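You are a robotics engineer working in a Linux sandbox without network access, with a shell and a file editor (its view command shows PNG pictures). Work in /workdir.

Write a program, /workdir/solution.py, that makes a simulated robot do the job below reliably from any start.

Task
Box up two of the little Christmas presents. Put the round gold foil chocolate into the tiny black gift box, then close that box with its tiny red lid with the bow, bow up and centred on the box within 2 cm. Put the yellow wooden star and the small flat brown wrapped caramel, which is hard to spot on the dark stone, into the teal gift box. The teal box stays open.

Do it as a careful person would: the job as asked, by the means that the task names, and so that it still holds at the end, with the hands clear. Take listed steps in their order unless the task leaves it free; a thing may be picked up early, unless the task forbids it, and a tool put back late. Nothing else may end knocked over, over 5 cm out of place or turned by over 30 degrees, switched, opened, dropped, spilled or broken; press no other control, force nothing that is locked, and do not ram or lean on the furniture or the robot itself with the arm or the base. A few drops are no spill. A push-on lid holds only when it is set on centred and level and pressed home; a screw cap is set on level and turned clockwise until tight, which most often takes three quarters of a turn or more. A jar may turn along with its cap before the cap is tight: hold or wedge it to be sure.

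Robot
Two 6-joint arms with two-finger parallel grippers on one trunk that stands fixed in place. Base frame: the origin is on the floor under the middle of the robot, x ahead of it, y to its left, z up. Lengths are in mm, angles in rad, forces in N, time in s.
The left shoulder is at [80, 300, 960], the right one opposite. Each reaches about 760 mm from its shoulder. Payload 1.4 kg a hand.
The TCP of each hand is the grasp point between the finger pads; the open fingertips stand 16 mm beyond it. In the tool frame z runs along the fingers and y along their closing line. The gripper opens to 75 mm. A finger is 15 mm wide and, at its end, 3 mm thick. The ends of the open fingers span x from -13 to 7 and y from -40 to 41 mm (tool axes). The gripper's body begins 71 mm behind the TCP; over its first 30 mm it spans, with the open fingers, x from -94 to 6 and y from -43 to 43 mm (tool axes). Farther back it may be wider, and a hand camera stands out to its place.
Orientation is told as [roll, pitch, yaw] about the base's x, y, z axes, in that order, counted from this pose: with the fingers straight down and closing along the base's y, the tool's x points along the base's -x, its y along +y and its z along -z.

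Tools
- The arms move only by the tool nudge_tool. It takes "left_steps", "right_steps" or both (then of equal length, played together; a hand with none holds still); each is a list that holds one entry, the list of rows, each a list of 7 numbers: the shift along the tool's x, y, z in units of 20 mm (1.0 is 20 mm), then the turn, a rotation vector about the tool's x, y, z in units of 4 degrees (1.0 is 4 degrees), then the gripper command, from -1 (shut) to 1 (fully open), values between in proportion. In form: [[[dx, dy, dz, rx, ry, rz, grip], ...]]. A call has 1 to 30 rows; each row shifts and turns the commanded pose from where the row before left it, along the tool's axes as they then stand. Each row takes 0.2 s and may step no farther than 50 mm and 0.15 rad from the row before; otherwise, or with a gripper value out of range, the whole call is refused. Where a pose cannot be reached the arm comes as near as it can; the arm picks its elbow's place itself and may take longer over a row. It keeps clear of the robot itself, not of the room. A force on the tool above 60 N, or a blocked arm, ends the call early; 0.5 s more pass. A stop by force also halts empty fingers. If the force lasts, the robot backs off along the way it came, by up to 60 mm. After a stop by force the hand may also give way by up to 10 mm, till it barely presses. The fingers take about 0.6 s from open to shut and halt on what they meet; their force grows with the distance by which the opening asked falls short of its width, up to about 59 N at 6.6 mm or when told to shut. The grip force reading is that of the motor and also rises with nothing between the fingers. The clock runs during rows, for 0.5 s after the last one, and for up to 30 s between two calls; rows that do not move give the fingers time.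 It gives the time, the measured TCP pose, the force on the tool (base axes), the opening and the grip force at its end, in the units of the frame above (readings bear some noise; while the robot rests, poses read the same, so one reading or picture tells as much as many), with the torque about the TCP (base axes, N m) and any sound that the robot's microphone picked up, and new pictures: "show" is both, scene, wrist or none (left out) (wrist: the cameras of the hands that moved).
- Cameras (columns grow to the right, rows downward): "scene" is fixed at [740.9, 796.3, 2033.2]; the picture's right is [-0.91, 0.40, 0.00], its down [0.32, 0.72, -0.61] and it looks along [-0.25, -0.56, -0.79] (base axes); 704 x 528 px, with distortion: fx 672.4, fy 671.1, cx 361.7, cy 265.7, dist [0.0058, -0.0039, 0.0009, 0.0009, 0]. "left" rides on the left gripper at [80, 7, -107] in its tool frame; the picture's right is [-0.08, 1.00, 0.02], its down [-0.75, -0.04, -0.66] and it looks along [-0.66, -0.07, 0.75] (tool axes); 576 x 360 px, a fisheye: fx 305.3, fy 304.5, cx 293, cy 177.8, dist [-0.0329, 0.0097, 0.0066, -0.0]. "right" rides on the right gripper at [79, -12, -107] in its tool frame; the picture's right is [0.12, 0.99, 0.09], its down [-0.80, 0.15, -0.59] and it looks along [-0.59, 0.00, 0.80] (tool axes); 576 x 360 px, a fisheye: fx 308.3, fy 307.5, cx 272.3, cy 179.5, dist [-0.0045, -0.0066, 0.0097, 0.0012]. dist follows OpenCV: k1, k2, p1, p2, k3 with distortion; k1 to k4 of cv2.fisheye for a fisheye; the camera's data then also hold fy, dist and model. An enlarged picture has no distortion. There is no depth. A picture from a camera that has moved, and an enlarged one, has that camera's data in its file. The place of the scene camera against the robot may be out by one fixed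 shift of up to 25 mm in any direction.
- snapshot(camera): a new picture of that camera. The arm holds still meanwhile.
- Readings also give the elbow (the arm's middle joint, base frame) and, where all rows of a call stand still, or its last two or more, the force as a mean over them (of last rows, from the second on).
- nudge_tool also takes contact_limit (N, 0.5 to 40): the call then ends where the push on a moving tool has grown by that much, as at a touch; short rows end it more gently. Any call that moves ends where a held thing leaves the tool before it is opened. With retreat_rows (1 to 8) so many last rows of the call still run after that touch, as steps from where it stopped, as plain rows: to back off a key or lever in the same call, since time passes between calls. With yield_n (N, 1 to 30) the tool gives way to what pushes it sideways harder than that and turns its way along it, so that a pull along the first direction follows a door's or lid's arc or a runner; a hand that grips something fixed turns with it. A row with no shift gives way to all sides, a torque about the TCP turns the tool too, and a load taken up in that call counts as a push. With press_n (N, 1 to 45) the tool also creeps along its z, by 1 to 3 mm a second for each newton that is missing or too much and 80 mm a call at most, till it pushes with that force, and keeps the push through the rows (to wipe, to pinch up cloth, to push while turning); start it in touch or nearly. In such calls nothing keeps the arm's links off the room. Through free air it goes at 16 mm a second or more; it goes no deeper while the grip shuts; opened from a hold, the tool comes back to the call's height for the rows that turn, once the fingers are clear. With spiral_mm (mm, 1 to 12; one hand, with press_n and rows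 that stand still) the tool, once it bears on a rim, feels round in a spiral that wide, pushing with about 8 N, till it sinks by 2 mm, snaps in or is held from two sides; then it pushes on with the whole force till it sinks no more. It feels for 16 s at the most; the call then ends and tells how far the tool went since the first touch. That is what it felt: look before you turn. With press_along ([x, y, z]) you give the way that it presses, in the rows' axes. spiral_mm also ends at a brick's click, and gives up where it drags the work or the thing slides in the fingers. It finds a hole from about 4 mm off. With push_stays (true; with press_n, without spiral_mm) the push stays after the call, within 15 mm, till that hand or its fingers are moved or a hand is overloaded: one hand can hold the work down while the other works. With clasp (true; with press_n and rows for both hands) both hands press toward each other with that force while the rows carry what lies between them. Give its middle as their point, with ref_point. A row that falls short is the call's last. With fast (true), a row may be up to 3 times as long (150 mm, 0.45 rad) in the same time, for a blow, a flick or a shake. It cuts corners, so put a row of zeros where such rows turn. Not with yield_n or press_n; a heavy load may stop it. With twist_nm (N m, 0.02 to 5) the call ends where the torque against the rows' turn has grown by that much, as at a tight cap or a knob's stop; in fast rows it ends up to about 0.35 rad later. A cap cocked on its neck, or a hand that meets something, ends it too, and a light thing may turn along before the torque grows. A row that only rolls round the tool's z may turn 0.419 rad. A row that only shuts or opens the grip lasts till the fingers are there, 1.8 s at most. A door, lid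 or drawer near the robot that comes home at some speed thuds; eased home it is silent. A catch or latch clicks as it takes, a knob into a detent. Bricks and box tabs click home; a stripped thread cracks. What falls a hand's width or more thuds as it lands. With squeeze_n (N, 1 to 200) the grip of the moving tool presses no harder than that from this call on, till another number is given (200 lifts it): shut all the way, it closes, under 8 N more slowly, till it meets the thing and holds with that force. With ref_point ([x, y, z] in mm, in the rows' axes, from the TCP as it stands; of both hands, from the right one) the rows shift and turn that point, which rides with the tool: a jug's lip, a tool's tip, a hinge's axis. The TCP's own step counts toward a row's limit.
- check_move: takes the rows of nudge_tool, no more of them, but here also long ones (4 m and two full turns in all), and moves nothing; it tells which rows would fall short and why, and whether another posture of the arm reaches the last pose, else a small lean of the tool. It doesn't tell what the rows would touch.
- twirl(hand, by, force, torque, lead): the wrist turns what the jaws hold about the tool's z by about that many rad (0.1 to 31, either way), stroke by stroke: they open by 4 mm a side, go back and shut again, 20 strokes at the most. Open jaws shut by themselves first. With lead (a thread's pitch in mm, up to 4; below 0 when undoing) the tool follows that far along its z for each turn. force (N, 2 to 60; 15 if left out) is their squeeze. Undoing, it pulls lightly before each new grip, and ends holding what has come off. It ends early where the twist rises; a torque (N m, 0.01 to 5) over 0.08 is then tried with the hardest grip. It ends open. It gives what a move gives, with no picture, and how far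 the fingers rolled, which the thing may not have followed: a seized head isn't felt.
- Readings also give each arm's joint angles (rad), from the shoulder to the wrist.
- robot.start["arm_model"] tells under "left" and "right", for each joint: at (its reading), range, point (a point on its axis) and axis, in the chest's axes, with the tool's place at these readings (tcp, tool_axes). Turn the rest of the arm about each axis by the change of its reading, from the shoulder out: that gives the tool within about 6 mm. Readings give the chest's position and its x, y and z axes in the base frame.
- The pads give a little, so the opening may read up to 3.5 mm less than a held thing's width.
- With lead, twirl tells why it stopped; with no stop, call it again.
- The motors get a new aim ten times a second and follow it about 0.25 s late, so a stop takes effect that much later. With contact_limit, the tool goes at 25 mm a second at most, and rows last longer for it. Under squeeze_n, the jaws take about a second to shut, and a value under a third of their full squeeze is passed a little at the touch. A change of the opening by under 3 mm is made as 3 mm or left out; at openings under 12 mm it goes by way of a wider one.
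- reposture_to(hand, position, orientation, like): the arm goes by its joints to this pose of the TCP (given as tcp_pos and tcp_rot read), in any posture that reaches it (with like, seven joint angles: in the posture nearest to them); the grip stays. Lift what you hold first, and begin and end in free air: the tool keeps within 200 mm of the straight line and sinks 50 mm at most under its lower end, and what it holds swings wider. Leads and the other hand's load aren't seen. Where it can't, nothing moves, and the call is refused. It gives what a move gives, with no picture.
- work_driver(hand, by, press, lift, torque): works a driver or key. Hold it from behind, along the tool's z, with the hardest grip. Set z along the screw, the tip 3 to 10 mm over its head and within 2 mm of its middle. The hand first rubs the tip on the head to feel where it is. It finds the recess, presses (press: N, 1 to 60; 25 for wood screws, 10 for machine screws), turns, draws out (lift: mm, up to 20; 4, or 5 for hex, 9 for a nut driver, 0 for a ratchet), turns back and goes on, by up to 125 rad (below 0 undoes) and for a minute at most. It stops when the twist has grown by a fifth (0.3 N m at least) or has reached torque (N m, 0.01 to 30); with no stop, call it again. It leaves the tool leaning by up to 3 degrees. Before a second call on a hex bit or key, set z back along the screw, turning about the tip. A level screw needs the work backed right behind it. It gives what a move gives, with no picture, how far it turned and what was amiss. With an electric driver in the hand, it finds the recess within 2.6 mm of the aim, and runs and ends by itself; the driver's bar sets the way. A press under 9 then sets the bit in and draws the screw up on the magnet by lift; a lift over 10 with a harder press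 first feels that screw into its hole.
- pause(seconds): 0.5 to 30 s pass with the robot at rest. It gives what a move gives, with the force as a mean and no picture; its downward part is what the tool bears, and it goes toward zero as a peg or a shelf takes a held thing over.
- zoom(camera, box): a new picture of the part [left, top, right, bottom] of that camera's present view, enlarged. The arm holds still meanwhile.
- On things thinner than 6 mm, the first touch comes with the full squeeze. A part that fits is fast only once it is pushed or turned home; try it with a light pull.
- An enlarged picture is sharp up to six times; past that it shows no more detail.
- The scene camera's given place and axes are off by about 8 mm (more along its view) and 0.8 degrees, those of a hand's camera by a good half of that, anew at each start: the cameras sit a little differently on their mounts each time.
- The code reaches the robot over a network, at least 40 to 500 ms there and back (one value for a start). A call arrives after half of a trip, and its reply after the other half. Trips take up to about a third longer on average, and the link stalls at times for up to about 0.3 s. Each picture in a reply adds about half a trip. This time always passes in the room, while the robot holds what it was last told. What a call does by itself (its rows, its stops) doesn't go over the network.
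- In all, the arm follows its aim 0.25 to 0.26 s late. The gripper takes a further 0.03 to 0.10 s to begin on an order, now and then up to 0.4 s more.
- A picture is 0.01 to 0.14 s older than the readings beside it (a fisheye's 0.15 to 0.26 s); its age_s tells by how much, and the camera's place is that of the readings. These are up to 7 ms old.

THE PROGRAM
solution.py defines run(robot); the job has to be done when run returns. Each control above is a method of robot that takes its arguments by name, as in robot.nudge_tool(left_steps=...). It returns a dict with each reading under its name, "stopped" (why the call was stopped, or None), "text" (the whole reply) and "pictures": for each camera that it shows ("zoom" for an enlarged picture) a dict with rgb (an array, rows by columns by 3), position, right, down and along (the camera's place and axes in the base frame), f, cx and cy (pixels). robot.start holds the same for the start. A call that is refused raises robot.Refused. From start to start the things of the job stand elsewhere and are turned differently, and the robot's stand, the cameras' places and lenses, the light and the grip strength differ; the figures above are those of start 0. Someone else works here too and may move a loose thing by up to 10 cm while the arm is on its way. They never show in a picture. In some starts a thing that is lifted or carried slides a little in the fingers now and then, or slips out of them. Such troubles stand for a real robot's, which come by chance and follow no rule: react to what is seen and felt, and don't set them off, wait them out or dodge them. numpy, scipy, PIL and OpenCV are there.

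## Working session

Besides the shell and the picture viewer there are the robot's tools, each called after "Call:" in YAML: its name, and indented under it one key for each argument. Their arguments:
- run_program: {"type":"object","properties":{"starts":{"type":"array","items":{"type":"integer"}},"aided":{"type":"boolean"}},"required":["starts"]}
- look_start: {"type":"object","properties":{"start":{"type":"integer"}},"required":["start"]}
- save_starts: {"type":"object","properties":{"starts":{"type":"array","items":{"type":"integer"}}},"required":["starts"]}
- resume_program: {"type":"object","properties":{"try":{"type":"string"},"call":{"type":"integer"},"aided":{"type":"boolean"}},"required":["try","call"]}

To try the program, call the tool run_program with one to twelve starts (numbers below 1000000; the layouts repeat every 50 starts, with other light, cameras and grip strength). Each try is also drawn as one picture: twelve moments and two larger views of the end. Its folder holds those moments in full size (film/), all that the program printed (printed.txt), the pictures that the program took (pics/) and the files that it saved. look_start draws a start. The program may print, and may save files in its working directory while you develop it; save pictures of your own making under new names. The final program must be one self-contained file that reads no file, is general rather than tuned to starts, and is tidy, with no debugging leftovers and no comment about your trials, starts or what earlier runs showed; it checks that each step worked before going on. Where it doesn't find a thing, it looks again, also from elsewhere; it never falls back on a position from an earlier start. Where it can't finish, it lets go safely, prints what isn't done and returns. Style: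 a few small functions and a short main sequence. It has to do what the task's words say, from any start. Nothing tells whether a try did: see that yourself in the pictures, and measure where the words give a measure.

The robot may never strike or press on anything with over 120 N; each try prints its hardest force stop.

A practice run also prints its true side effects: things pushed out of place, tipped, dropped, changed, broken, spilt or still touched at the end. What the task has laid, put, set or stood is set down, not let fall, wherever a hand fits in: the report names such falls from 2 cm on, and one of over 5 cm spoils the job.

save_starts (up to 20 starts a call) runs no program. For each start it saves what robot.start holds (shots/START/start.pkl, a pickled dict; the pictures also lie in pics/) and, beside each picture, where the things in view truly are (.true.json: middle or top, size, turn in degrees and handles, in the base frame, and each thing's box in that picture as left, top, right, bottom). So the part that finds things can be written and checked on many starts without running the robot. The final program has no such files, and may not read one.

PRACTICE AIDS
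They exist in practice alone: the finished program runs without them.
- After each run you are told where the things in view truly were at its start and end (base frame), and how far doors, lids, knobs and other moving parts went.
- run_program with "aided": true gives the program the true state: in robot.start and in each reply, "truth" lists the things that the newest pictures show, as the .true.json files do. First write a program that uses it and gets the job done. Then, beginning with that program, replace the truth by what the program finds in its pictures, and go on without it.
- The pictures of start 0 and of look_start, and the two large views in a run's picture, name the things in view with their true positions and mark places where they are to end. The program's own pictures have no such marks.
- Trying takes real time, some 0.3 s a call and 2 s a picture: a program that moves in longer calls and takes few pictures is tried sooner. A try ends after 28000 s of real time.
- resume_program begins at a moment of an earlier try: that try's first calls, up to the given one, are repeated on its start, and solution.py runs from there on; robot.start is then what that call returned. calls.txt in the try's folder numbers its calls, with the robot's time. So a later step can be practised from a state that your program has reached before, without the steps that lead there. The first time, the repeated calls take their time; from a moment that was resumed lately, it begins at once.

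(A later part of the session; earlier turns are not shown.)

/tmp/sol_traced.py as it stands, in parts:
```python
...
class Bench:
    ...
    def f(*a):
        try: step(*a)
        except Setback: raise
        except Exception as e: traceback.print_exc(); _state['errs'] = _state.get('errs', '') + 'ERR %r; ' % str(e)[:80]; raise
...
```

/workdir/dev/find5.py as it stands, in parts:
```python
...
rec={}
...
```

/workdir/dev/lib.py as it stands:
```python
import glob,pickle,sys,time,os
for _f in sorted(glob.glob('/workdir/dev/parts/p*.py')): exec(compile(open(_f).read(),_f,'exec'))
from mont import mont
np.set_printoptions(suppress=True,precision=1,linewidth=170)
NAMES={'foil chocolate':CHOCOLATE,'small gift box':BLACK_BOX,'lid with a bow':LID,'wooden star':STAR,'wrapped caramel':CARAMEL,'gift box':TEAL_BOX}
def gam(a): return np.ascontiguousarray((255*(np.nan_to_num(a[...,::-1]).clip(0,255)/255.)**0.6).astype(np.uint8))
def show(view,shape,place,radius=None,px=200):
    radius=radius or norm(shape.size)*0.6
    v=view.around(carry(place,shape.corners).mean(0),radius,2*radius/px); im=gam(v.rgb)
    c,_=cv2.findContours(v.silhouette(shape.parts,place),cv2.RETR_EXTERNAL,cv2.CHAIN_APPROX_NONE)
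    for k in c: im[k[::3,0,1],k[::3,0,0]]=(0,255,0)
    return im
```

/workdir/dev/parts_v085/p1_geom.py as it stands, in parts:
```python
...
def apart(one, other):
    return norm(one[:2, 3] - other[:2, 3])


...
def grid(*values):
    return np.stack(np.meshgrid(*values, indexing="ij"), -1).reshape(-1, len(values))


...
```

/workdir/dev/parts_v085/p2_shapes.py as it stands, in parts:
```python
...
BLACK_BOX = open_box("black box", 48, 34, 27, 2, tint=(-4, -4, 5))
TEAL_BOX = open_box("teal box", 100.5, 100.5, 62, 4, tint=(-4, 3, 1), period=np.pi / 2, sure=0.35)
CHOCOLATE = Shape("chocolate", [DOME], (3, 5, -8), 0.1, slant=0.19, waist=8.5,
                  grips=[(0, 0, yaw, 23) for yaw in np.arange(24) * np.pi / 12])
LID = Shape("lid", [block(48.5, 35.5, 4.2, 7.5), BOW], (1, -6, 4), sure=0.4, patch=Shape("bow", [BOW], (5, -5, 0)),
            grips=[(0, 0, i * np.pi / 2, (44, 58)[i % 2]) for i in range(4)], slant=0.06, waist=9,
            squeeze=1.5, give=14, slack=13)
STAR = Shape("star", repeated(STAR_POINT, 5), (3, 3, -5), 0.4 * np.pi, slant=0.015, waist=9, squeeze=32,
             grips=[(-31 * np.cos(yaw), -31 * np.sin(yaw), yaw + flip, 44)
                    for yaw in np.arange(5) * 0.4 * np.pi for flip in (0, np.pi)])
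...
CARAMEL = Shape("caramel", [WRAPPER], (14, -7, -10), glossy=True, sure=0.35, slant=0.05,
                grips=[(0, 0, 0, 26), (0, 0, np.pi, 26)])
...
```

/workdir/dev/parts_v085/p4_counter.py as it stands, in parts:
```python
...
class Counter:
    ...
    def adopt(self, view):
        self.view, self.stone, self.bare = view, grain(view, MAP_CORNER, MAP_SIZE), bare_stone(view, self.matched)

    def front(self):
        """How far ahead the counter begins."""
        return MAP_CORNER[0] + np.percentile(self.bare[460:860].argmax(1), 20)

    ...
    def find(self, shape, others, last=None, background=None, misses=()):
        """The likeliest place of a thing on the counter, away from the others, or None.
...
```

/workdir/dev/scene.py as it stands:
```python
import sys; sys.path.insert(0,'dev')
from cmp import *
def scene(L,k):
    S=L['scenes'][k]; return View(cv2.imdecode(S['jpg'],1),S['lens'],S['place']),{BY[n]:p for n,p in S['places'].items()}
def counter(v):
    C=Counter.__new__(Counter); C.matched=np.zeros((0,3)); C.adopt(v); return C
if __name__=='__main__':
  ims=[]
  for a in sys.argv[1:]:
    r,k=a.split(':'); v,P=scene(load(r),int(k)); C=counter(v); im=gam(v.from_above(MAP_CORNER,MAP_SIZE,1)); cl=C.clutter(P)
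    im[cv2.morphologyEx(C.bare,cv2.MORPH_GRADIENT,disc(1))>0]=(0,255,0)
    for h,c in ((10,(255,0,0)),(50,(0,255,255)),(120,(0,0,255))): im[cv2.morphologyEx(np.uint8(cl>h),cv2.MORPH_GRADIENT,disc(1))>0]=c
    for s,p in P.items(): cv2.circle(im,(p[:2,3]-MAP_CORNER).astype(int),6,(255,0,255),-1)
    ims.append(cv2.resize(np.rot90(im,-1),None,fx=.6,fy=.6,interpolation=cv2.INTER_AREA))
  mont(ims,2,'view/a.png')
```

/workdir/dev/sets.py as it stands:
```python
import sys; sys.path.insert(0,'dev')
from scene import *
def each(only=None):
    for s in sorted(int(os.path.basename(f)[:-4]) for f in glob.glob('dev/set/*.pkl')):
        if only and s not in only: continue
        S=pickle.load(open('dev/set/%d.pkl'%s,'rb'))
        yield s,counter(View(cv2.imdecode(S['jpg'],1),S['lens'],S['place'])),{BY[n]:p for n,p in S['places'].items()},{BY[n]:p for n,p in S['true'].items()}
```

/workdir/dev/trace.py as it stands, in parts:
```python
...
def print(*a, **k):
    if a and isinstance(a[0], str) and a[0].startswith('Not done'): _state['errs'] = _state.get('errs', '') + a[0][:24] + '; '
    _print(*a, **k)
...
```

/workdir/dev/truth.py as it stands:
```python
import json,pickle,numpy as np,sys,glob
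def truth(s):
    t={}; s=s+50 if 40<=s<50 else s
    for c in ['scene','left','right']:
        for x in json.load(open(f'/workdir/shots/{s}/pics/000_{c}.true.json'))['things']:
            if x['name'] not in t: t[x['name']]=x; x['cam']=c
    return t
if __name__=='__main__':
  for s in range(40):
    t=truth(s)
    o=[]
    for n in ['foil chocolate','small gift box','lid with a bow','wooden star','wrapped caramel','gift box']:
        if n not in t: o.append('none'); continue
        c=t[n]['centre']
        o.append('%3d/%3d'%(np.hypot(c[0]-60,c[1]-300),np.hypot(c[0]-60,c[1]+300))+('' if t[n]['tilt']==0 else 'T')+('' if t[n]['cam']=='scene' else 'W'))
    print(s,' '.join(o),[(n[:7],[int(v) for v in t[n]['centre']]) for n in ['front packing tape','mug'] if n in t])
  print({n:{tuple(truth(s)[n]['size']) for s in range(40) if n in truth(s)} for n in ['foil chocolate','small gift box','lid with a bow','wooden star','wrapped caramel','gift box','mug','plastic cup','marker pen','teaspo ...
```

View /workdir/view/p1.png

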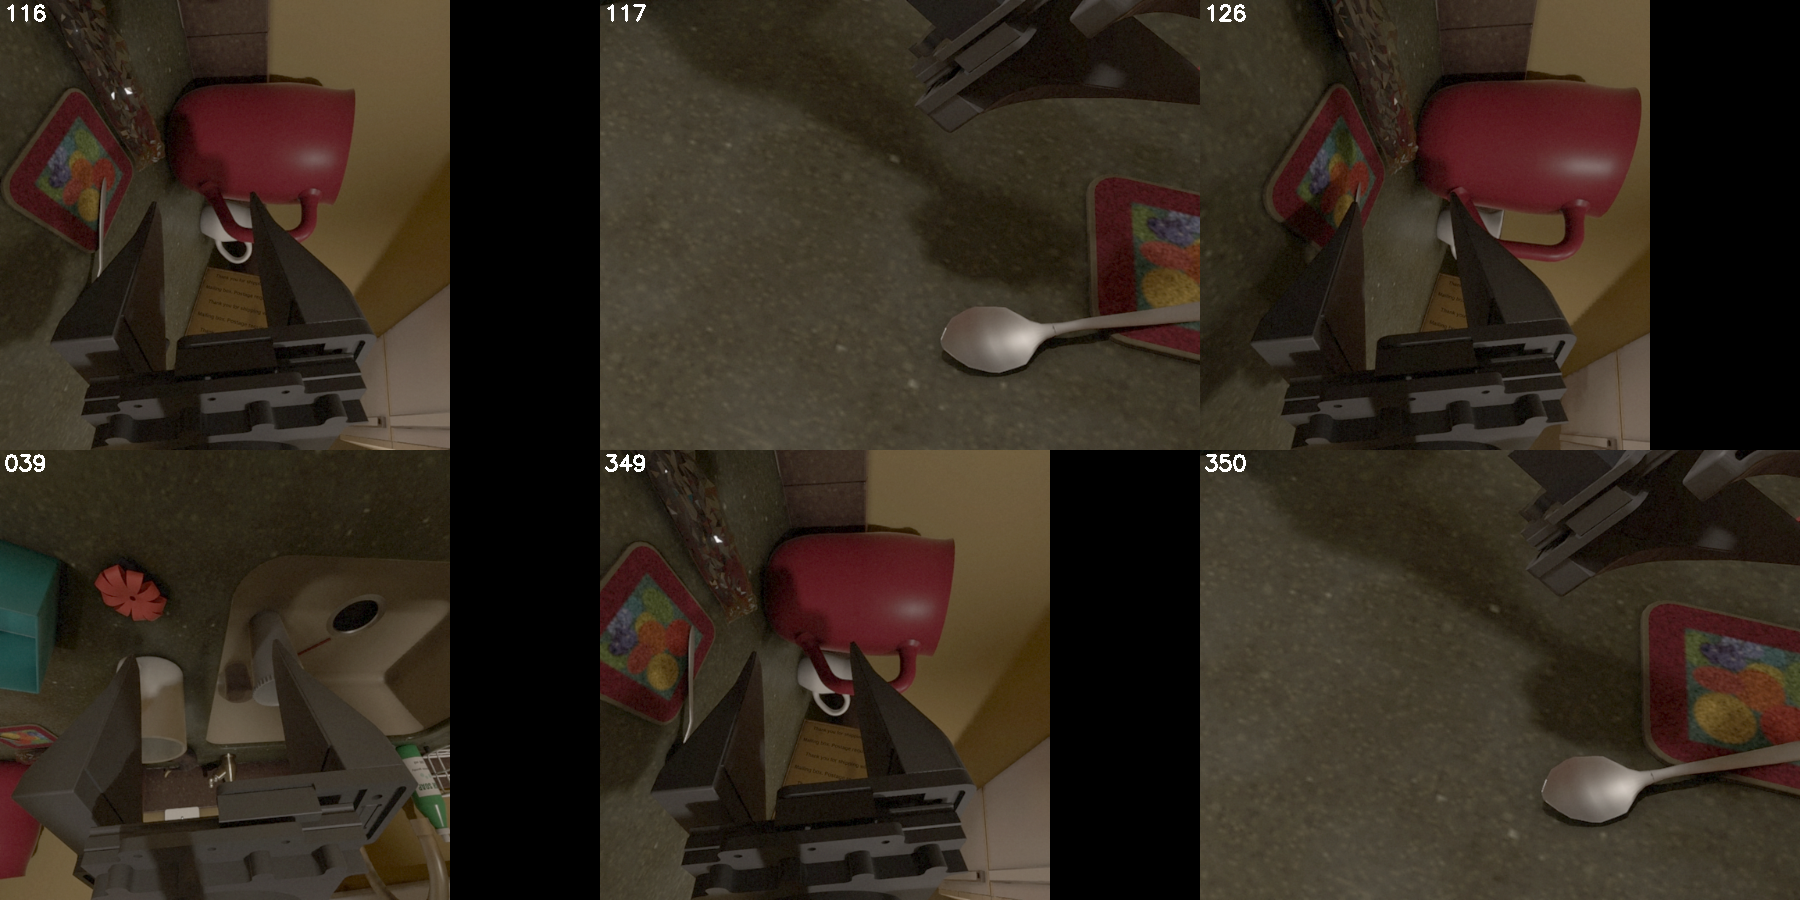

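View /workdir/view/p.png

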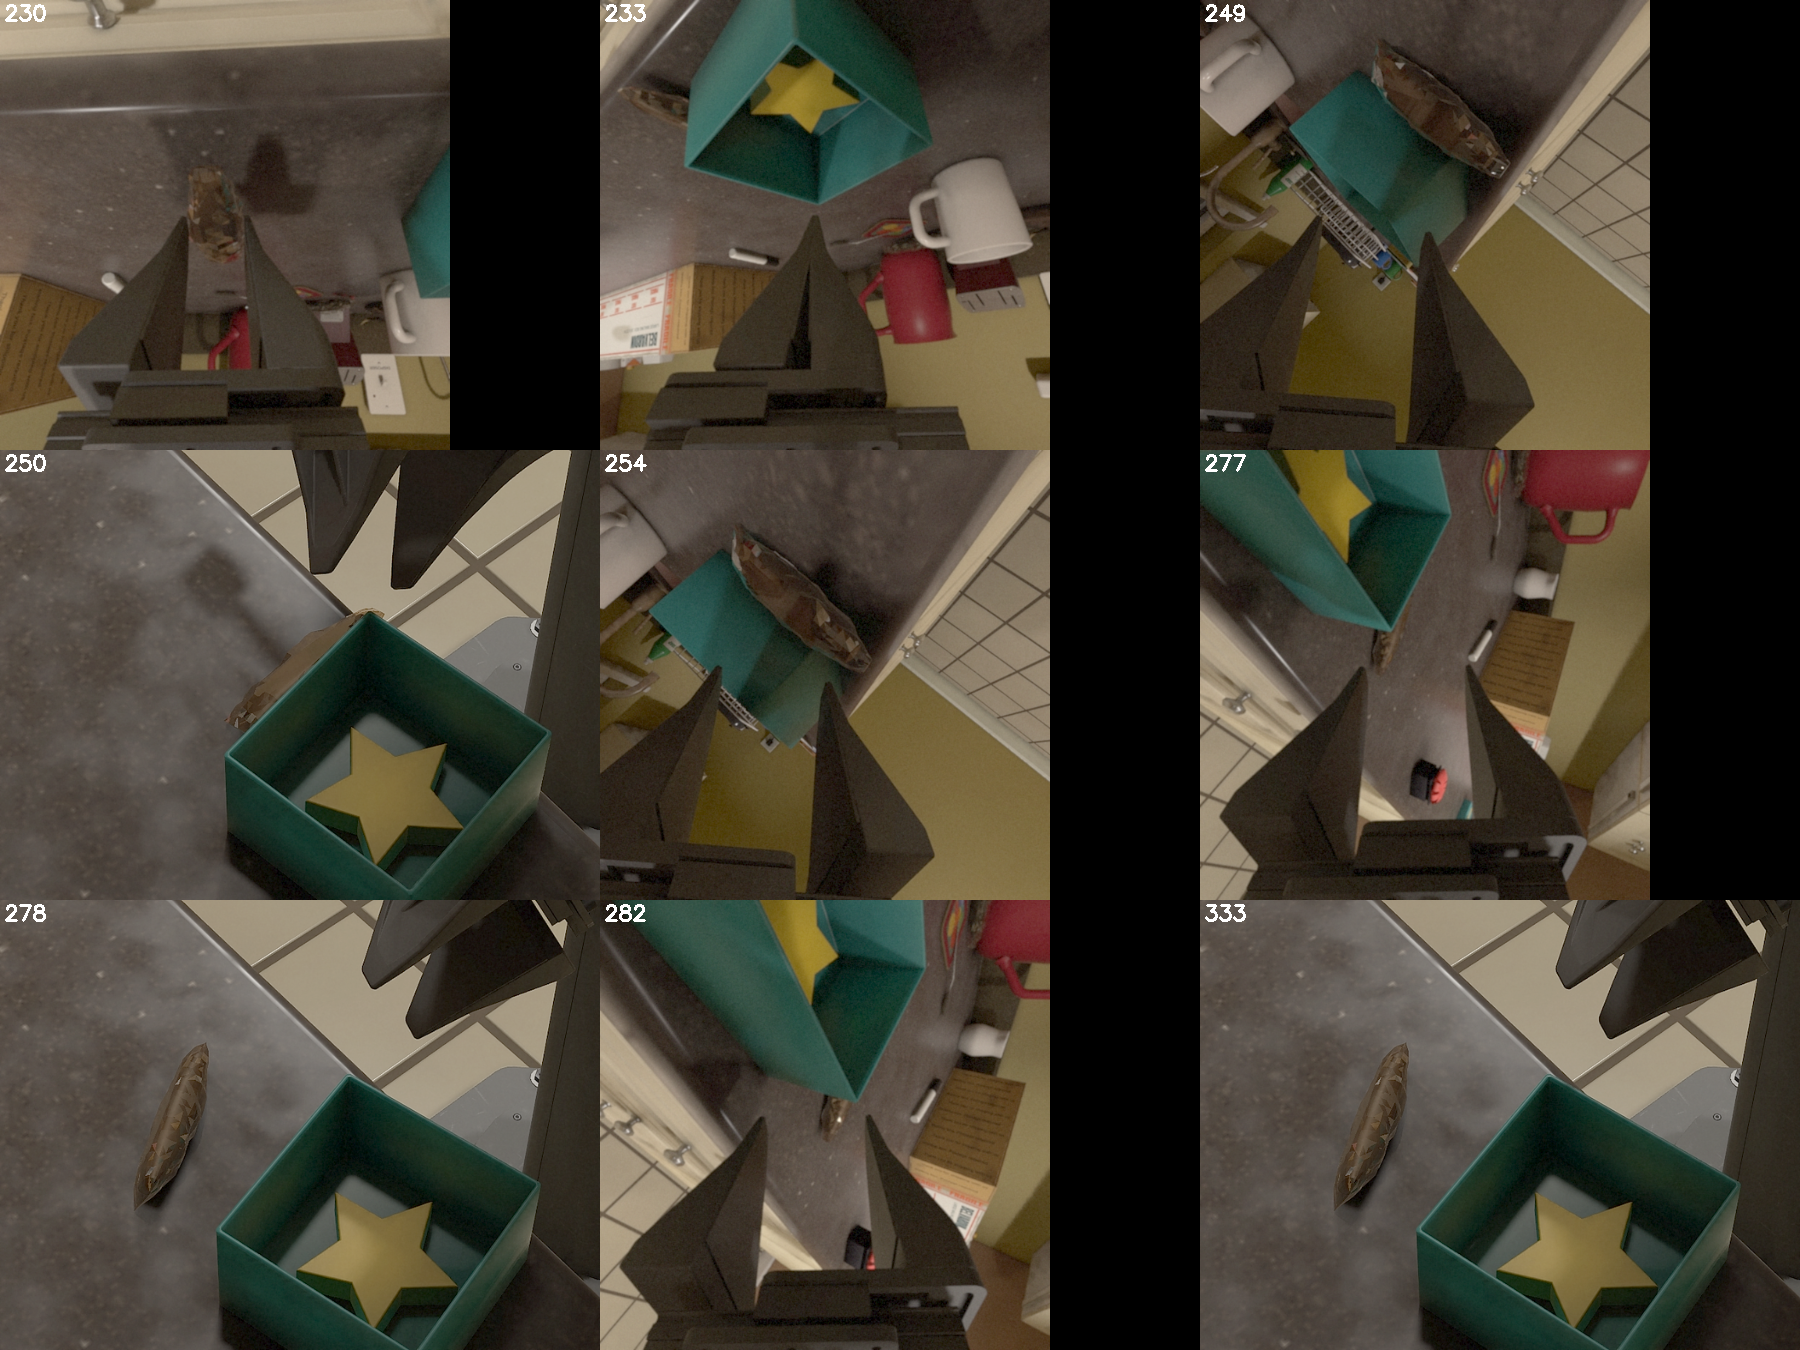

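```bash
cd /workdir; cat dev/find5.py; ls dev/set | wc -l; ls dev/set | head -5; cat dev/looks.py; ls dev; ls runs/*/log.pkl | wc -l
```

```text
import sys,glob,builtins; sys.path.insert(0,'dev')
from sets import *
from multiprocessing import Pool
G=Counter.find.__globals__
rec={}
def mx(*a,**k):
    if 'key' in k: rec['l']=sorted([(k['key'](f),f) for f in a[0]],key=lambda x:-x[0])
    return builtins.max(*a,**k)
G['max']=mx
def one(n):
    cv2.setNumThreads(1); (_,C,P,T),=each([n]); others={}; o=str(n)
    if n%50 in (21,24): C.matched=grid(range(int(C.front())+40,560,15),range(100,300,15),[0]); C.adopt(C.view)
    for shape in (TEAL_BOX, STAR, LID, BLACK_BOX, CHOCOLATE, CARAMEL):
        t=T[shape]; rec['l']=[]; p=C.find(shape,others)
        good=[m for m,f in rec['l'] if apart(f[0],t)<15]; bad=[(m,f[0]) for m,f in rec['l'] if apart(f[0],t)>=30]
        m=builtins.max(good,default=0)-(bad[0][0] if bad else 0)
        if m<0.15 or apart(p,t)>7: o+=' | %s d%.0f m %.2f'%(shape.name,-1 if p is None else apart(p,t),m)+(' @%.0f,%.0f'%tuple(bad[0][1][:2,3]) if bad and m<.15 else '')
        if p is not None: others[shape]=p
    return o
if __name__=='__main__':
    N=list(map(int,sys.argv[1:])) or sorted((int(os.path.basename(f)[:-4]) for f in glob.glob('dev/set/*.pkl')),key=lambda n:(n%50,n))
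    for s in Pool(2).imap(one,N):
        if '|' in s: print(s,flush=True)
112
0.pkl
1.pkl
10.pkl
103.pkl
104.pkl
import sys; sys.path.insert(0,'dev')
from lib import *
# usage: looks.py run half px idx...   (crop of +-half px about the fingertips, upright)
BY={s.name:s for s in NAMES.values()}
def view_of(l,world=True):
    v=View(cv2.imdecode(l['jpg'],1),l['lens'],l['eye']); return v.seen_from(l['place']) if world else v
def draw(im,v,parts,place,col):
    c,_=cv2.findContours(v.silhouette(parts,place),cv2.RETR_EXTERNAL,cv2.CHAIN_APPROX_NONE)
    for k in c: im[k[::3,0,1],k[::3,0,0]]=col
def load(d): return pickle.load(open(glob.glob('runs/%s*'%d if '_' not in d else 'runs/'+d)[0]+'/log.pkl','rb'))
if __name__=='__main__':
    L=load(sys.argv[1]); r=float(sys.argv[2]); px=int(sys.argv[3]); ims=[]
    for i in map(int,sys.argv[4:]):
        l=L['looks'][i]; v=view_of(l).around(carry(l['place'],[[0,0,14]])[0],r,2*r/px); im=gam(v.rgb)
        draw(im,v,finger_parts(l['gap'],2),l['place'],(255,255,0))
        for n,p in l.get('places',{}).items():
            if n!=l['load'] and norm(p[:3,3]-l['place'][:3,3])<170: draw(im,v,BY[n].parts,p,(0,255,0))
        if l['load']: draw(im,v,BY[l['load']].parts,l['place']@l['hold'],(255,0,255))
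        im=im[::-1,::-1].copy(); cv2.putText(im,'%d %s'%(i,l['tag']),(2,14),0,.5,(255,255,255)); ims.append(im)
    mont(ims,min(len(ims),1600//px),'view/a.png')
around.py
around2.py
around3.py
base.py
box.py
build.sh
cal1.py
car1.py
car2.py
car3.py
cmp.py
collect1.py
conf1.py
ed.py
ends.py
far.py
farbox.py
feat1.py
find1.py
find2.py
find3.py
find4.py
find5.py
fing.pkl
fing1.py
fing2.py
fing3.py
fing4.py
fric.py
gaps.py
h208.py
hres.py
inhand.py
inside.py
keep
keep.py
kept.py
lib.py
lid1.py
lid2.py
lid3.py
lid4.py
lids.py
log.sh
looks.py
maps.py
mem.py
mkset.py
mont.py
moves.py
near.py
parts
parts_v036
parts_v046
parts_v054
parts_v059
parts_v063
parts_v064
parts_v065
parts_v069
parts_v071
parts_v073
parts_v074
parts_v081
parts_v083
parts_v085
parts_v1
parts_v2
pics.py
plan1.py
plan1b.py
plan2.py
plan4.py
plan5.py
plan6.py
plan7.py
plan7.txt
plan8.py
plan8.txt
raw.py
reg1.py
reg2.py
reor.py
rep.py
sc1.py
sc2.py
scene.py
seed1.py
set
sets.py
shove.py
slips.py
slips2.py
solution_tidy.py
star2.py
stars.py
stone1.py
t_ctl.py
t_ctl2.py
t_lid.py
t_shape.py
t_star.py
tab.py
teal.py
teal1.py
teal2.py
top1.py
trace.py
truth.py
wall.py
121
```

```bash
cd /workdir && cat dev/sets.py dev/mkset.py dev/lib.py dev/keep.py dev/kept.py; ls dev/keep | wc -l; ls -d runs/*/log.pkl | cut -d/ -f2 | tr '\n' ' '; ls dev/set | tr '\n' ' '
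```

```text
import sys; sys.path.insert(0,'dev')
from scene import *
def each(only=None):
    for s in sorted(int(os.path.basename(f)[:-4]) for f in glob.glob('dev/set/*.pkl')):
        if only and s not in only: continue
        S=pickle.load(open('dev/set/%d.pkl'%s,'rb'))
        yield s,counter(View(cv2.imdecode(S['jpg'],1),S['lens'],S['place'])),{BY[n]:p for n,p in S['places'].items()},{BY[n]:p for n,p in S['true'].items()}
import sys; sys.path.insert(0,'dev')
from scene import *
from truth import truth
os.makedirs('dev/set',exist_ok=True)
for r in sorted(glob.glob('runs/0[2-9][0-9]_*/log.pkl')):
    n=r.split('/')[1]; s=int(n.split('start')[1]); f='dev/set/%d.pkl'%s
    if os.path.exists(f) or int(n[:3])<23: continue
    L=load(n)
    if not L['scenes'] or int(n[:3]) in (66,68,72): continue
    v,P=scene(L,0); T=truth(s%50)
    names=[k for k in ('gift box','small gift box','foil chocolate','lid with a bow','wooden star') if NAMES[k] in P]
    M,inl=cv2.estimateAffinePartial2D(np.float32([T[k]['centre'][:2] for k in names]),np.float32([P[NAMES[k]][:2,3] for k in names]),ransacReprojThreshold=6)
    a=np.arctan2(M[1,0],M[0,0]); true={sh.name:upright(*(M@np.r_[T[k]['centre'][:2],1]),a+np.radians(T[k]['yaw']+(75 if sh is CARAMEL else 90 if sh is STAR else 0))) for k,sh in NAMES.items()}
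    pickle.dump(dict(L['scenes'][0],true=true),open(f,'wb'))
    if inl.sum()<5: print(s,inl.ravel())
import glob,pickle,sys,time,os
for _f in sorted(glob.glob('/workdir/dev/parts/p*.py')): exec(compile(open(_f).read(),_f,'exec'))
from mont import mont
np.set_printoptions(suppress=True,precision=1,linewidth=170)
NAMES={'foil chocolate':CHOCOLATE,'small gift box':BLACK_BOX,'lid with a bow':LID,'wooden star':STAR,'wrapped caramel':CARAMEL,'gift box':TEAL_BOX}
def gam(a): return np.ascontiguousarray((255*(np.nan_to_num(a[...,::-1]).clip(0,255)/255.)**0.6).astype(np.uint8))
def show(view,shape,place,radius=None,px=200):
    radius=radius or norm(shape.size)*0.6
    v=view.around(carry(place,shape.corners).mean(0),radius,2*radius/px); im=gam(v.rgb)
    c,_=cv2.findContours(v.silhouette(shape.parts,place),cv2.RETR_EXTERNAL,cv2.CHAIN_APPROX_NONE)
    for k in c: im[k[::3,0,1],k[::3,0,0]]=(0,255,0)
    return im
# small copies of a run's planning state (logs over 40 MB do not survive a restart)
import sys; sys.path.insert(0,'dev')
from scene import *
from plan4 import hands_of
for f in sorted(glob.glob('runs/%s*/log.pkl'%sys.argv[1])):
    r=f.split('/')[1]; L=load(r); H=hands_of(L)
    for k,S in enumerate(L['scenes']):
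        if 'lid' in S['places'] and S['places']['lid'][2,3]>10: break
    v,P=scene(L,k); C=counter(v)
    np.savez_compressed('dev/keep/%s.npz'%r,bare=C.bare,clutter=C.clutter(P),errors=[h.errors for h in H],**{s.name:p for s,p in P.items()})
import sys; sys.path.insert(0,'dev')
from scene import *
def kept(r):
    D=np.load('dev/keep/%s.npz'%r); H=[]
    for name,e in zip(('left','right'),D['errors']):
        h=Hand.__new__(Hand); h.name=name; h.side=1 if name=='left' else -1; h.base=pose((60,300*h.side,50)); h.errors=e; H.append(h)
    C=Counter.__new__(Counter); C.bare=D['bare']
    return H,C,D['clutter'],{BY[n]:D[n] for n in D if n in BY}
def star_grips(n,f): STAR.grips=[(-b*np.cos(y),-b*np.sin(y),y+fl,44) for y in np.arange(5)*.4*np.pi for fl,b in ((0,n),(np.pi,f))]
if __name__=='__main__':
  for r in sys.argv[1:]:
    H,C,cl,P=kept(r); T=lambda thing=None,box=None: Terrain(cl,{a:p for a,p in P.items() if a is not thing},box)
    print(r,[np.r_[np.degrees(h.errors[:6]),h.errors[6:]] for h in H],P[TEAL_BOX][:2,3],P[STAR][:2,3])
    for back in (28,31):
        star_grips(back,31); g,w,a=grasps_of(STAR)
        take=[reach_costs(h,T(STAR),P[STAR][None],g,w)[0]+a for h in H]
        seat=[least_seat_costs(h,T(STAR,TEAL_BOX),STAR,TEAL_BOX,P[TEAL_BOX],g,w)+a for h in H]
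        print(back,'take',[(round(t.min(),1),np.isfinite(t).sum()) for t in take],'seat',[(round(t.min(),1),np.isfinite(t).sum()) for t in seat])
48
005_start3 007_start0 007_start1 007_start10 007_start11 007_start12 007_start2 007_start4 007_start5 007_start6 007_start7 007_start8 007_start9 009_start10 009_start9 010_start9 011_start9 012_start3 013_start3 016_start3 017_start3 018_start3 021_start2 022_start2 023_start37 023_start4 023_start7 023_start9 027_start12 027_start24 029_start24 029_start29 029_start35 029_start38 035_start103 035_start104 035_start107 036_start115 051_start129 051_start137 054_start151 054_start162 063_start177 065_start204 065_start212 066_start208 068_start208 069_start238 070_start118 070_start136 070_start150 070_start152 070_start167 070_start187 070_start202 070_start237 070_start239 070_start272 070_start280 070_start281 071_start118 071_start264 071_start268 071_start269 071_start276 071_start322 072_start118 073_start268 073_start301 073_start303 073_start305 073_start307 073_start310 073_start311 073_start313 073_start316 073_start320 073_start323 073_start328 074_start118 074_start273 074_start280 074_start310 074_start323 074_start330 075_start352 075_start354 075_start356 075_start359 075_start362 075_start365 075_start367 075_start369 075_start371 075_start374 075_start377 075_start379 077_start40 077_start45 077_start46 080_start90 080_start91 080_start92 080_start93 080_start94 080_start95 080_start96 080_start97 080_start98 080_start99 081_start46 082_start45 083_start140 083_start143 083_start145 083_start146 083_start195 083_start196 083_start45 083_start95 084_start46 0.pkl 1.pkl 10.pkl 103.pkl 104.pkl 107.pkl 115.pkl 118.pkl 12.pkl 129.pkl 13.pkl 136.pkl 137.pkl 14.pkl 15.pkl 150.pkl 151.pkl 152.pkl 16.pkl 162.pkl 167.pkl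 17.pkl 177.pkl 18.pkl 187.pkl 19.pkl 20.pkl 202.pkl 204.pkl 21.pkl 212.pkl 22.pkl 23.pkl 237.pkl 238.pkl 239.pkl 24.pkl 25.pkl 26.pkl 264.pkl 268.pkl 269.pkl 27.pkl 272.pkl 273.pkl 276.pkl 28.pkl 280.pkl 281.pkl 29.pkl 30.pkl 301.pkl 303.pkl 305.pkl 307.pkl 31.pkl 310.pkl 311.pkl 313.pkl 316.pkl 32.pkl 320.pkl 322.pkl 323.pkl 328.pkl 33.pkl 330.pkl 34.pkl 35.pkl 352.pkl 354.pkl 356.pkl 359.pkl 36.pkl 362.pkl 365.pkl 367.pkl 369.pkl 37.pkl 371.pkl 374.pkl 377.pkl 379.pkl 38.pkl 39.pkl 4.pkl 40.pkl 45.pkl 46.pkl 5.pkl 51.pkl 55.pkl 6.pkl 64.pkl 69.pkl 7.pkl 72.pkl 76.pkl 8.pkl 80.pkl 81.pkl 9.pkl 90.pkl 91.pkl 92.pkl 93.pkl 94.pkl 95.pkl 96.pkl 97.pkl 98.pkl 99.pkl 
```

```bash
cd /workdir && cat > dev/find6.py <<'E'
# merits of the best true and the best false match, per shape
import sys,glob,builtins; sys.path.insert(0,'dev')
from find5 import *
def one(n):
    cv2.setNumThreads(1); (_,C,P,T),=each([n]); others={}; o={}
    if n%50 in (21,24): C.matched=grid(range(int(C.front())+40,560,15),range(100,300,15),[0]); C.adopt(C.view)
    for shape in (TEAL_BOX, STAR, LID, BLACK_BOX, CHOCOLATE, CARAMEL):
        t=T[shape]; rec['l']=[]; p=C.find(shape,others)
        good=[(m,f[1]) for m,f in rec['l'] if apart(f[0],t)<15]; bad=[(m,f[1]) for m,f in rec['l'] if apart(f[0],t)>=30+shape.radius/2]
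        o[shape.name]=(*(good[0] if good else (0,0)),*(bad[0] if bad else (0,0)))
        if p is not None: others[shape]=p
    return n,o
if __name__=='__main__':
    N=sorted((int(os.path.basename(f)[:-4]) for f in glob.glob('dev/set/*.pkl')),key=lambda n:(n%50,n))
    R=dict(Pool(2).map(one,N)); pickle.dump(R,open('dev/find6.pkl','wb'))
    for s in R[N[0]]:
        print(s)
        print('  lowest true ',' '.join('%d:%.2f/%.2f'%(n,*R[n][s][:2]) for n in sorted(N,key=lambda n:R[n][s][0])[:14]),' median %.2f'%np.median([R[n][s][0] for n in N]))
        print('  highest false',' '.join('%d:%.2f/%.2f'%(n,*R[n][s][2:]) for n in sorted(N,key=lambda n:-R[n][s][2])[:14]),' count',sum(R[n][s][2]>0 for n in N))
E
time python3 dev/find6.py
```

```text
teal box
  lowest true  8:0.00/0.00 311:0.00/0.00 129:0.00/0.00 33:0.00/0.00 39:0.00/0.00 90:0.00/0.00 238:0.72/0.60 13:0.77/0.55 34:0.79/0.58 24:0.79/0.56 28:0.80/0.55 103:0.81/0.66 98:0.81/0.64 137:0.82/0.57  median 1.01
  highest false 39:1.11/0.73 311:0.97/0.64 33:0.94/0.68 90:0.88/0.67 18:0.73/0.54 0:0.53/0.41 305:0.52/0.41 36:0.51/0.37 97:0.48/0.37 96:0.48/0.36 12:0.42/0.39 150:0.00/0.00 1:0.00/0.00 51:0.00/0.00  count 11
star
  lowest true  310:0.00/0.00 93:0.00/0.00 212:0.84/0.69 362:0.87/0.74 27:0.88/0.75 20:0.91/0.71 238:0.93/0.77 303:0.95/0.78 10:0.97/0.80 80:0.97/0.84 38:0.97/0.72 237:0.97/0.78 187:0.98/0.71 51:0.99/0.76  median 1.11
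  highest false 0:0.00/0.00 150:0.00/0.00 1:0.00/0.00 51:0.00/0.00 151:0.00/0.00 301:0.00/0.00 152:0.00/0.00 202:0.00/0.00 352:0.00/0.00 103:0.00/0.00 303:0.00/0.00 4:0.00/0.00 104:0.00/0.00 204:0.00/0.00  count 0
lid
  lowest true  103:0.72/0.48 94:0.73/0.44 80:0.73/0.62 301:0.74/0.47 316:0.76/0.41 239:0.76/0.47 30:0.77/0.63 136:0.77/0.62 212:0.78/0.50 13:0.82/0.60 280:0.83/0.69 95:0.83/0.60 96:0.85/0.52 330:0.86/0.67  median 0.99
  highest false 129:0.50/0.41 0:0.00/0.00 150:0.00/0.00 1:0.00/0.00 51:0.00/0.00 151:0.00/0.00 301:0.00/0.00 152:0.00/0.00 202:0.00/0.00 352:0.00/0.00 103:0.00/0.00 303:0.00/0.00 4:0.00/0.00 104:0.00/0.00  count 1
black box
  lowest true  162:0.00/0.00 239:0.00/0.00 45:0.72/0.54 95:0.75/0.54 98:0.82/0.65 31:0.84/0.71 152:0.88/0.55 367:0.90/0.51 40:0.91/0.63 32:0.94/0.62 202:0.94/0.66 330:0.94/0.59 15:0.95/0.61 0:0.95/0.68  median 1.10
  highest false 162:1.14/0.75 18:0.85/0.75 92:0.85/0.59 21:0.77/0.63 204:0.73/0.52 136:0.73/0.53 17:0.71/0.55 36:0.71/0.50 281:0.67/0.46 320:0.64/0.51 107:0.63/0.49 310:0.57/0.47 273:0.57/0.57 238:0.56/0.45  count 29
chocolate
  lowest true  307:0.93/0.53 76:0.94/0.69 280:0.95/0.72 30:0.97/0.57 12:0.97/0.61 90:0.99/0.60 23:1.01/0.62 20:1.02/0.64 26:1.02/0.74 303:1.03/0.65 356:1.03/0.74 6:1.03/0.71 10:1.04/0.84 24:1.07/0.68  median 1.16
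  highest false 354:0.79/0.52 8:0.79/0.52 305:0.78/0.48 352:0.76/0.45 33:0.76/0.47 264:0.76/0.51 28:0.76/0.49 4:0.74/0.48 276:0.74/0.55 323:0.74/0.46 94:0.73/0.45 212:0.71/0.51 27:0.71/0.45 103:0.69/0.57  count 38
caramel
  lowest true  177:0.78/0.24 81:1.02/0.40 39:1.08/0.48 6:1.09/0.41 15:1.13/0.46 377:1.13/0.44 34:1.14/0.68 305:1.14/0.43 303:1.15/0.46 29:1.16/0.61 45:1.17/0.44 272:1.19/0.46 379:1.19/0.63 23:1.20/0.55  median 1.32
  highest false 118:1.05/0.67 18:1.04/0.68 371:1.03/0.62 322:1.02/0.62 15:1.00/0.53 367:0.99/0.55 276:0.97/0.60 39:0.97/0.55 20:0.95/0.51 99:0.94/0.49 330:0.93/0.51 92:0.91/0.44 21:0.91/0.55 93:0.91/0.52  count 111
real	4m49.531s
user	9m23.798s
sys	0m3.545s
```

```bash
cd /workdir && cat dev/around.py dev/around2.py dev/around3.py dev/plan4.py dev/truth.py; head -30 runs/083_start140/printed.txt | cut -c1-220
```

```text
import sys,glob,builtins,time; sys.path.insert(0,'dev')
from scene import *
from multiprocessing import Pool
G=Counter.find.__globals__
rec={}
def mx(*a,**k):
    if 'key' in k: rec['l']=sorted([(k['key'](f),f) for f in a[0]],key=lambda x:-x[0]); return rec['l'][0][1]
    return builtins.max(*a,**k)
G['max']=mx
def one(r):
    L=load(r); v,P=scene(L,0); C=counter(v)
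    for k in range(len(L['scenes'])):
        for s,p in L['scenes'][k]['places'].items(): P.setdefault(BY[s],p)
    P.setdefault(STAR,upright(421.6,255.2,0))
    views=[v]
    for l in L['looks'][10:16]:
        g=View(cv2.imdecode(l['jpg'],1),l['lens'],l['eye']).without(finger_parts(l['gap']))
        fix=C.recognise(g.seen_from(l['place']))
        if fix: views.append(fix[0])
    o=r+' %d'%len(views)
    for shape in (TEAL_BOX, STAR, LID, BLACK_BOX, CHOCOLATE, CARAMEL):
        t=P[shape]; Q={s:p for s,p in P.items() if s is not shape}; rec['l']=[]
        spots = grid(np.arange(C.front() - 20, 830, 3), range(-640, 640, 3), [0])
        spots = spots[(on_map(C.bare, spots) == 0) & (on_map(Terrain(np.zeros(C.bare.shape,np.float32),Q).tight, spots) == 0)]
        p=best_sighting([w.without(placed(Q)) for w in views],shape,spots,[])
        good=[m for m,f in rec['l'] if apart(f[1],t)<12]; bad=[m for m,f in rec['l'] if apart(f[1],t)>=25]
        o+=' | %s %.2f/%.2f'%(shape.name[:4],builtins.max(good,default=0),builtins.max(bad,default=0))
    return o
if __name__=='__main__':
    for s in Pool(2).imap(one,[p[5:-8] for a in sys.argv[1:] for p in sorted(glob.glob(f'runs/{a}*/log.pkl'))]): print(s,flush=True)
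import sys,glob,builtins,time,pickle; sys.path.insert(0,'dev')
from scene import *
from multiprocessing import Pool
def one(r):
    L=load(r); v,P=scene(L,0); C=counter(v)
    for k in range(len(L['scenes'])):
        for s,p in L['scenes'][k]['places'].items(): P.setdefault(BY[s],p)
    P.setdefault(STAR,upright(421.6,255.2,0))
    views=[v]
    for l in L['looks'][10:16]:
        g=View(cv2.imdecode(l['jpg'],1),l['lens'],l['eye']).without(finger_parts(l['gap']))
        fix=C.recognise(g.seen_from(l['place']))
        if fix: views.append(fix[0])
    shape=CARAMEL; t=P[shape]; Q={s:p for s,p in P.items() if s is not shape}
    spots = grid(np.arange(C.front() - 20, 830, 3), range(-640, 640, 3), [0])
    spots = spots[(on_map(C.bare, spots) == 0) & (on_map(Terrain(np.zeros(C.bare.shape,np.float32),Q).tight, spots) == 0)]
    views=[w.without(placed(Q)) for w in views]; out=[]; cl=C.clutter(Q)
    for i,w in enumerate(views):
        for p,s in search(w,shape,spots[w.sees(spots),:2]):
            if s<0.4: continue
            ot=[fit([u],shape,p,reaches=(3.0,1.2),leash=15)[1] if u.sees(p[None,:3,3])[0] else np.nan for u in views]
            out.append(dict(i=i,p=p,s=s,ot=ot,d=apart(p,t),cr=crinkles(w,shape,p),alone=C.standing_alone(shape,p),cl=float(on_map(cl,p[:3,3]))))
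    return r,out
if __name__=='__main__':
    R=Pool(2).map(one,[p[5:-8] for a in sys.argv[1:] for p in sorted(glob.glob(f'runs/{a}*/log.pkl'))]); pickle.dump(R,open('/tmp/ar.pkl','wb'))
    np.set_printoptions(precision=2,suppress=True,linewidth=200)
    for r,out in R[:7]:
        print(r)
        for c in sorted(out,key=lambda c:-c['s'])[:5]: print('  ','OK ' if c['d']<15 else 'bad',c['i'],c['p'][:2,3].round(),'%.2f'%c['s'],np.array(c['ot']),'cr %.1f al %.1f cl %.0f'%(c['cr'],c['alone'],c['cl']))
import sys; sys.path.insert(0,'dev')
from scene import *
L=load('067_start208'); v,P=scene(L,0); C=counter(v); old,P0=scene(load('065_start208'),-2)
old=replace(old.without(CARAMEL.parts,P0[CARAMEL]),place=v.place)
views=[v]+[View(cv2.imdecode(l['jpg'],1),l['lens'],l['eye']).without(finger_parts(l['gap'])).seen_from(l['place']) for l in L['looks'] if l['tag']=='look_around'][:6]
spots = grid(np.arange(C.front() - 20, 780, 3), range(-640, 640, 3), [0])
spots = spots[(on_map(C.bare, spots) == 0) & (on_map(Terrain(C.clutter(P),P).tight, spots) == 0)]
views=[view.without(placed(P)) for view in views]; shape=CARAMEL; rows=[]
for index,view in enumerate(views):
  for place,score in search(view, shape, spots[view.sees(spots), :2]):
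    if score>shape.sure+0.05:
        others = [fit([w], shape, place, reaches=(3.0, 1.2), leash=15)[1] for w in views[:index] + views[index + 1:] if w.sees(place[None, :3, 3])[0]]
        c=crinkles(view,shape,place); u=unchanged(old,views[0],shape,place)
        rows.append((score+.5*max(others,default=0)+.3*c,index,*place[:2,3],score,max(others,default=0),c,-9 if u is None else u))
for r in sorted(rows)[::-1][:16]: print('%.2f v%d (%.0f %.0f) s%.2f o%.2f c%.2f u%.2f'%r)
import sys,glob; sys.path.insert(0,'dev')
from scene import *
from multiprocessing import Pool
def hands_of(L):
    H=[]
    for name in ('left','right'):
        h=Hand.__new__(Hand); h.name=name; h.side=1 if name=='left' else -1; h.base=pose((60,300*h.side,50)); h.errors=np.zeros(9); h.fixes=[]
        for l in [l for l in L['looks'][16:] if l['hand']==name][::3]: h.learn(l['joints'],l['place'])
        H.append(h)
    return H
def one(r):
    L=load(r); v,P=scene(L,0); C=counter(v); H=hands_of(L)
    for k in range(len(L['scenes'])):
        P=scene(L,k)[1]
        if LID in P and P[LID][2,3]>10: break
    v,P=scene(L,k); C=counter(v); cl=C.clutter(P); s=r
    for slant,back in ((0.07,32),(0.015,31)):
        STAR.slant=slant; STAR.grips=[(-b*np.cos(y),-b*np.sin(y),y+f,44) for y in np.arange(5)*.4*np.pi for f,b in ((0,28),(np.pi,back))]
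        Q=dict(P); T=lambda thing=None,box=None: Terrain(cl,{a:p for a,p in Q.items() if a is not thing},box); s+=' ||'
        try:
          for i in range(5):
            d=plan_drag(H,C,T(STAR),STAR,Q[STAR])
            if d: Q[STAR]=d[2]@inv(d[1])@Q[STAR]; s+=' drag'; continue
            h,g,w,st=plan_move(H,C,T,STAR,TEAL_BOX,Q)
            s+=' %s%d/%.3f'%(h.name[0],np.degrees(np.arccos(-g[2,2]))+.5,abs(g[2,1]))
            if st is None:
                t=T(STAR,TEAL_BOX); c,tools=seat_costs(h,t,STAR,seats_for(h,t,STAR,TEAL_BOX,Q[TEAL_BOX]),g[None],np.array([w]))
                s+=' cost %.0f fall %.0f'%(c.min(),carry(tools[c.argmin(),0]@inv(g),[[0,0,8]])[0,2]-12); break
            Q[STAR]=st
        except (Setback,KeyError) as e: s+=' NONE'+type(e).__name__
    return s.replace('/0.000','')
if __name__=='__main__':
    for s in Pool(2).imap(one,[p[5:] for a in sys.argv[1:] for p in sorted(glob.glob(f'runs/{a}_*'))]): print(s[9:])
import json,pickle,numpy as np,sys,glob
def truth(s):
    t={}; s=s+50 if 40<=s<50 else s
    for c in ['scene','left','right']:
        for x in json.load(open(f'/workdir/shots/{s}/pics/000_{c}.true.json'))['things']:
            if x['name'] not in t: t[x['name']]=x; x['cam']=c
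    return t
if __name__=='__main__':
  for s in range(40):
    t=truth(s)
    o=[]
    for n in ['foil chocolate','small gift box','lid with a bow','wooden star','wrapped caramel','gift box']:
        if n not in t: o.append('none'); continue
        c=t[n]['centre']
        o.append('%3d/%3d'%(np.hypot(c[0]-60,c[1]-300),np.hypot(c[0]-60,c[1]+300))+('' if t[n]['tilt']==0 else 'T')+('' if t[n]['cam']=='scene' else 'W'))
    print(s,' '.join(o),[(n[:7],[int(v) for v in t[n]['centre']]) for n in ['front packing tape','mug'] if n in t])
  print({n:{tuple(truth(s)[n]['size']) for s in range(40) if n in truth(s)} for n in ['foil chocolate','small gift box','lid with a bow','wooden star','wrapped caramel','gift box','mug','plastic cup','marker pen','teaspoon']})
mount left [1.6 4.3 2.4] off [0.3 0.1 0.3 0.2 0.1]
mount right [ 4.8 -2.  -5.1] off [0.6 0.2 0.5 0.5 0.1]
located [('l', 54), ('l', 78), ('r', 154), ('r', 150), ('r', 99)]
located [('l', 55), ('l', 77), ('r', 155), ('r', 149), ('r', 98)]
located [('l', 55), ('l', 77), ('r', 154), ('r', 149), ('r', 98)]
    oversize ((left . [571.0 195.8 122.8 y170 t39]) (left . [554.1 23.6 126.8 y118 t48]) (right . [558.1 -406.0 113.5 y167 t31]) (right . [576.8 -240.6 113.1 y-174 t35]) (right . [557.4 -70.7 104.2 y-122 t42])) -> 1.02
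#45 take_stock .
    search teal box (([567.7 126.4 0.0 y77 t0] 0.726) ([567.7 126.3 0.0 y77 t0] 0.725))
    search star (([721.7 -419.7 0.0 y55 t0] 0.805) ([828.1 -315.0 0.0 y40 t0] 0.309))
    search lid (([713.9 -253.6 0.0 y-5 t0] 0.586) ([713.6 -253.8 0.0 y173 t0] 0.586))
    search black box (([525.2 246.5 0.0 y55 t0] 0.442) ([814.5 -301.3 0.0 y102 t0] 0.34))
    search chocolate (([535.7 -247.1 0.0 y3 t0] 0.784) ([792.3 -300.4 0.0 y-6 t0] 0.458))
    search caramel (([829.8 -545.0 0.0 y101 t0] 0.587) ([531.1 -58.4 0.0 y78 t0] 0.521))
  stock teal box[567.7 126.4 0.0 y77 t0] star[721.7 -419.7 0.0 y55 t0] lid[713.9 -253.6 0.0 y-5 t0] chocolate[535.7 -247.1 0.0 y3 t0] caramel[531.1 -58.4 0.0 y78 t0]
#54 look_around . black box
      look16 [545.6 382.2 110.7 y-170 t33] reg NONE
      look17 [569.6 210.6 108.5 y170 t37] reg 43 [ 1.7  0.3 -0.4]
      look18 [551.2 38.9 109.4 y119 t45] reg 41 [ 1.9 -1.5 -0.3]
      look19 [549.5 -379.5 109.7 y170 t33] reg 153 [3.  0.9 0.6]
      look20 [569.8 -209.8 102.6 y-170 t36] reg 138 [ 0.6  0.3 -0.9]
      look21 [548.6 -38.2 112.2 y-119 t46] reg 67 [-0.9 -0.  -0.5]
    search black box (([521.7 240.4 0.0 y149 t0] 0.738) ([480.9 -368.0 0.0 y4 t0] 0.416))
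    search black box (([668.0 423.2 0.0 y131 t0] 0.461) ([672.1 423.1 0.0 y66 t0] 0.452))
    search black box (([670.4 379.0 0.0 y4 t0] 0.461) ([670.7 378.9 0.0 y4 t0] 0.453))
    search black box (([783.8 -186.2 0.0 y96 t0] 0.28) ([786.0 -180.0 0.0 y7 t0] 0.263))
    search black box (([745.8 -385.0 0.0 y22 t0] 0.267) ([734.4 -458.3 0.0 y9 t0] 0.221))
    search black box (([713.2 -291.0 0.0 y63 t0] 0.234) ([704.0 -294.4 0.0 y152 t0] 0.218))
    search black box (([520.6 243.1 0.0 y76 t0] 0.481) ([519.5 241.2 0.0 y158 t0] 0.449))
    plan_move (left right) . . chocolate black box . -> (right [-5.1 0.0 20.2 y180 t28] 23 [500.0 0.0 0.0 y15 t0])
#72 pick . right chocolate [-5.1 0.0 20.2 y180 t28] 23
```

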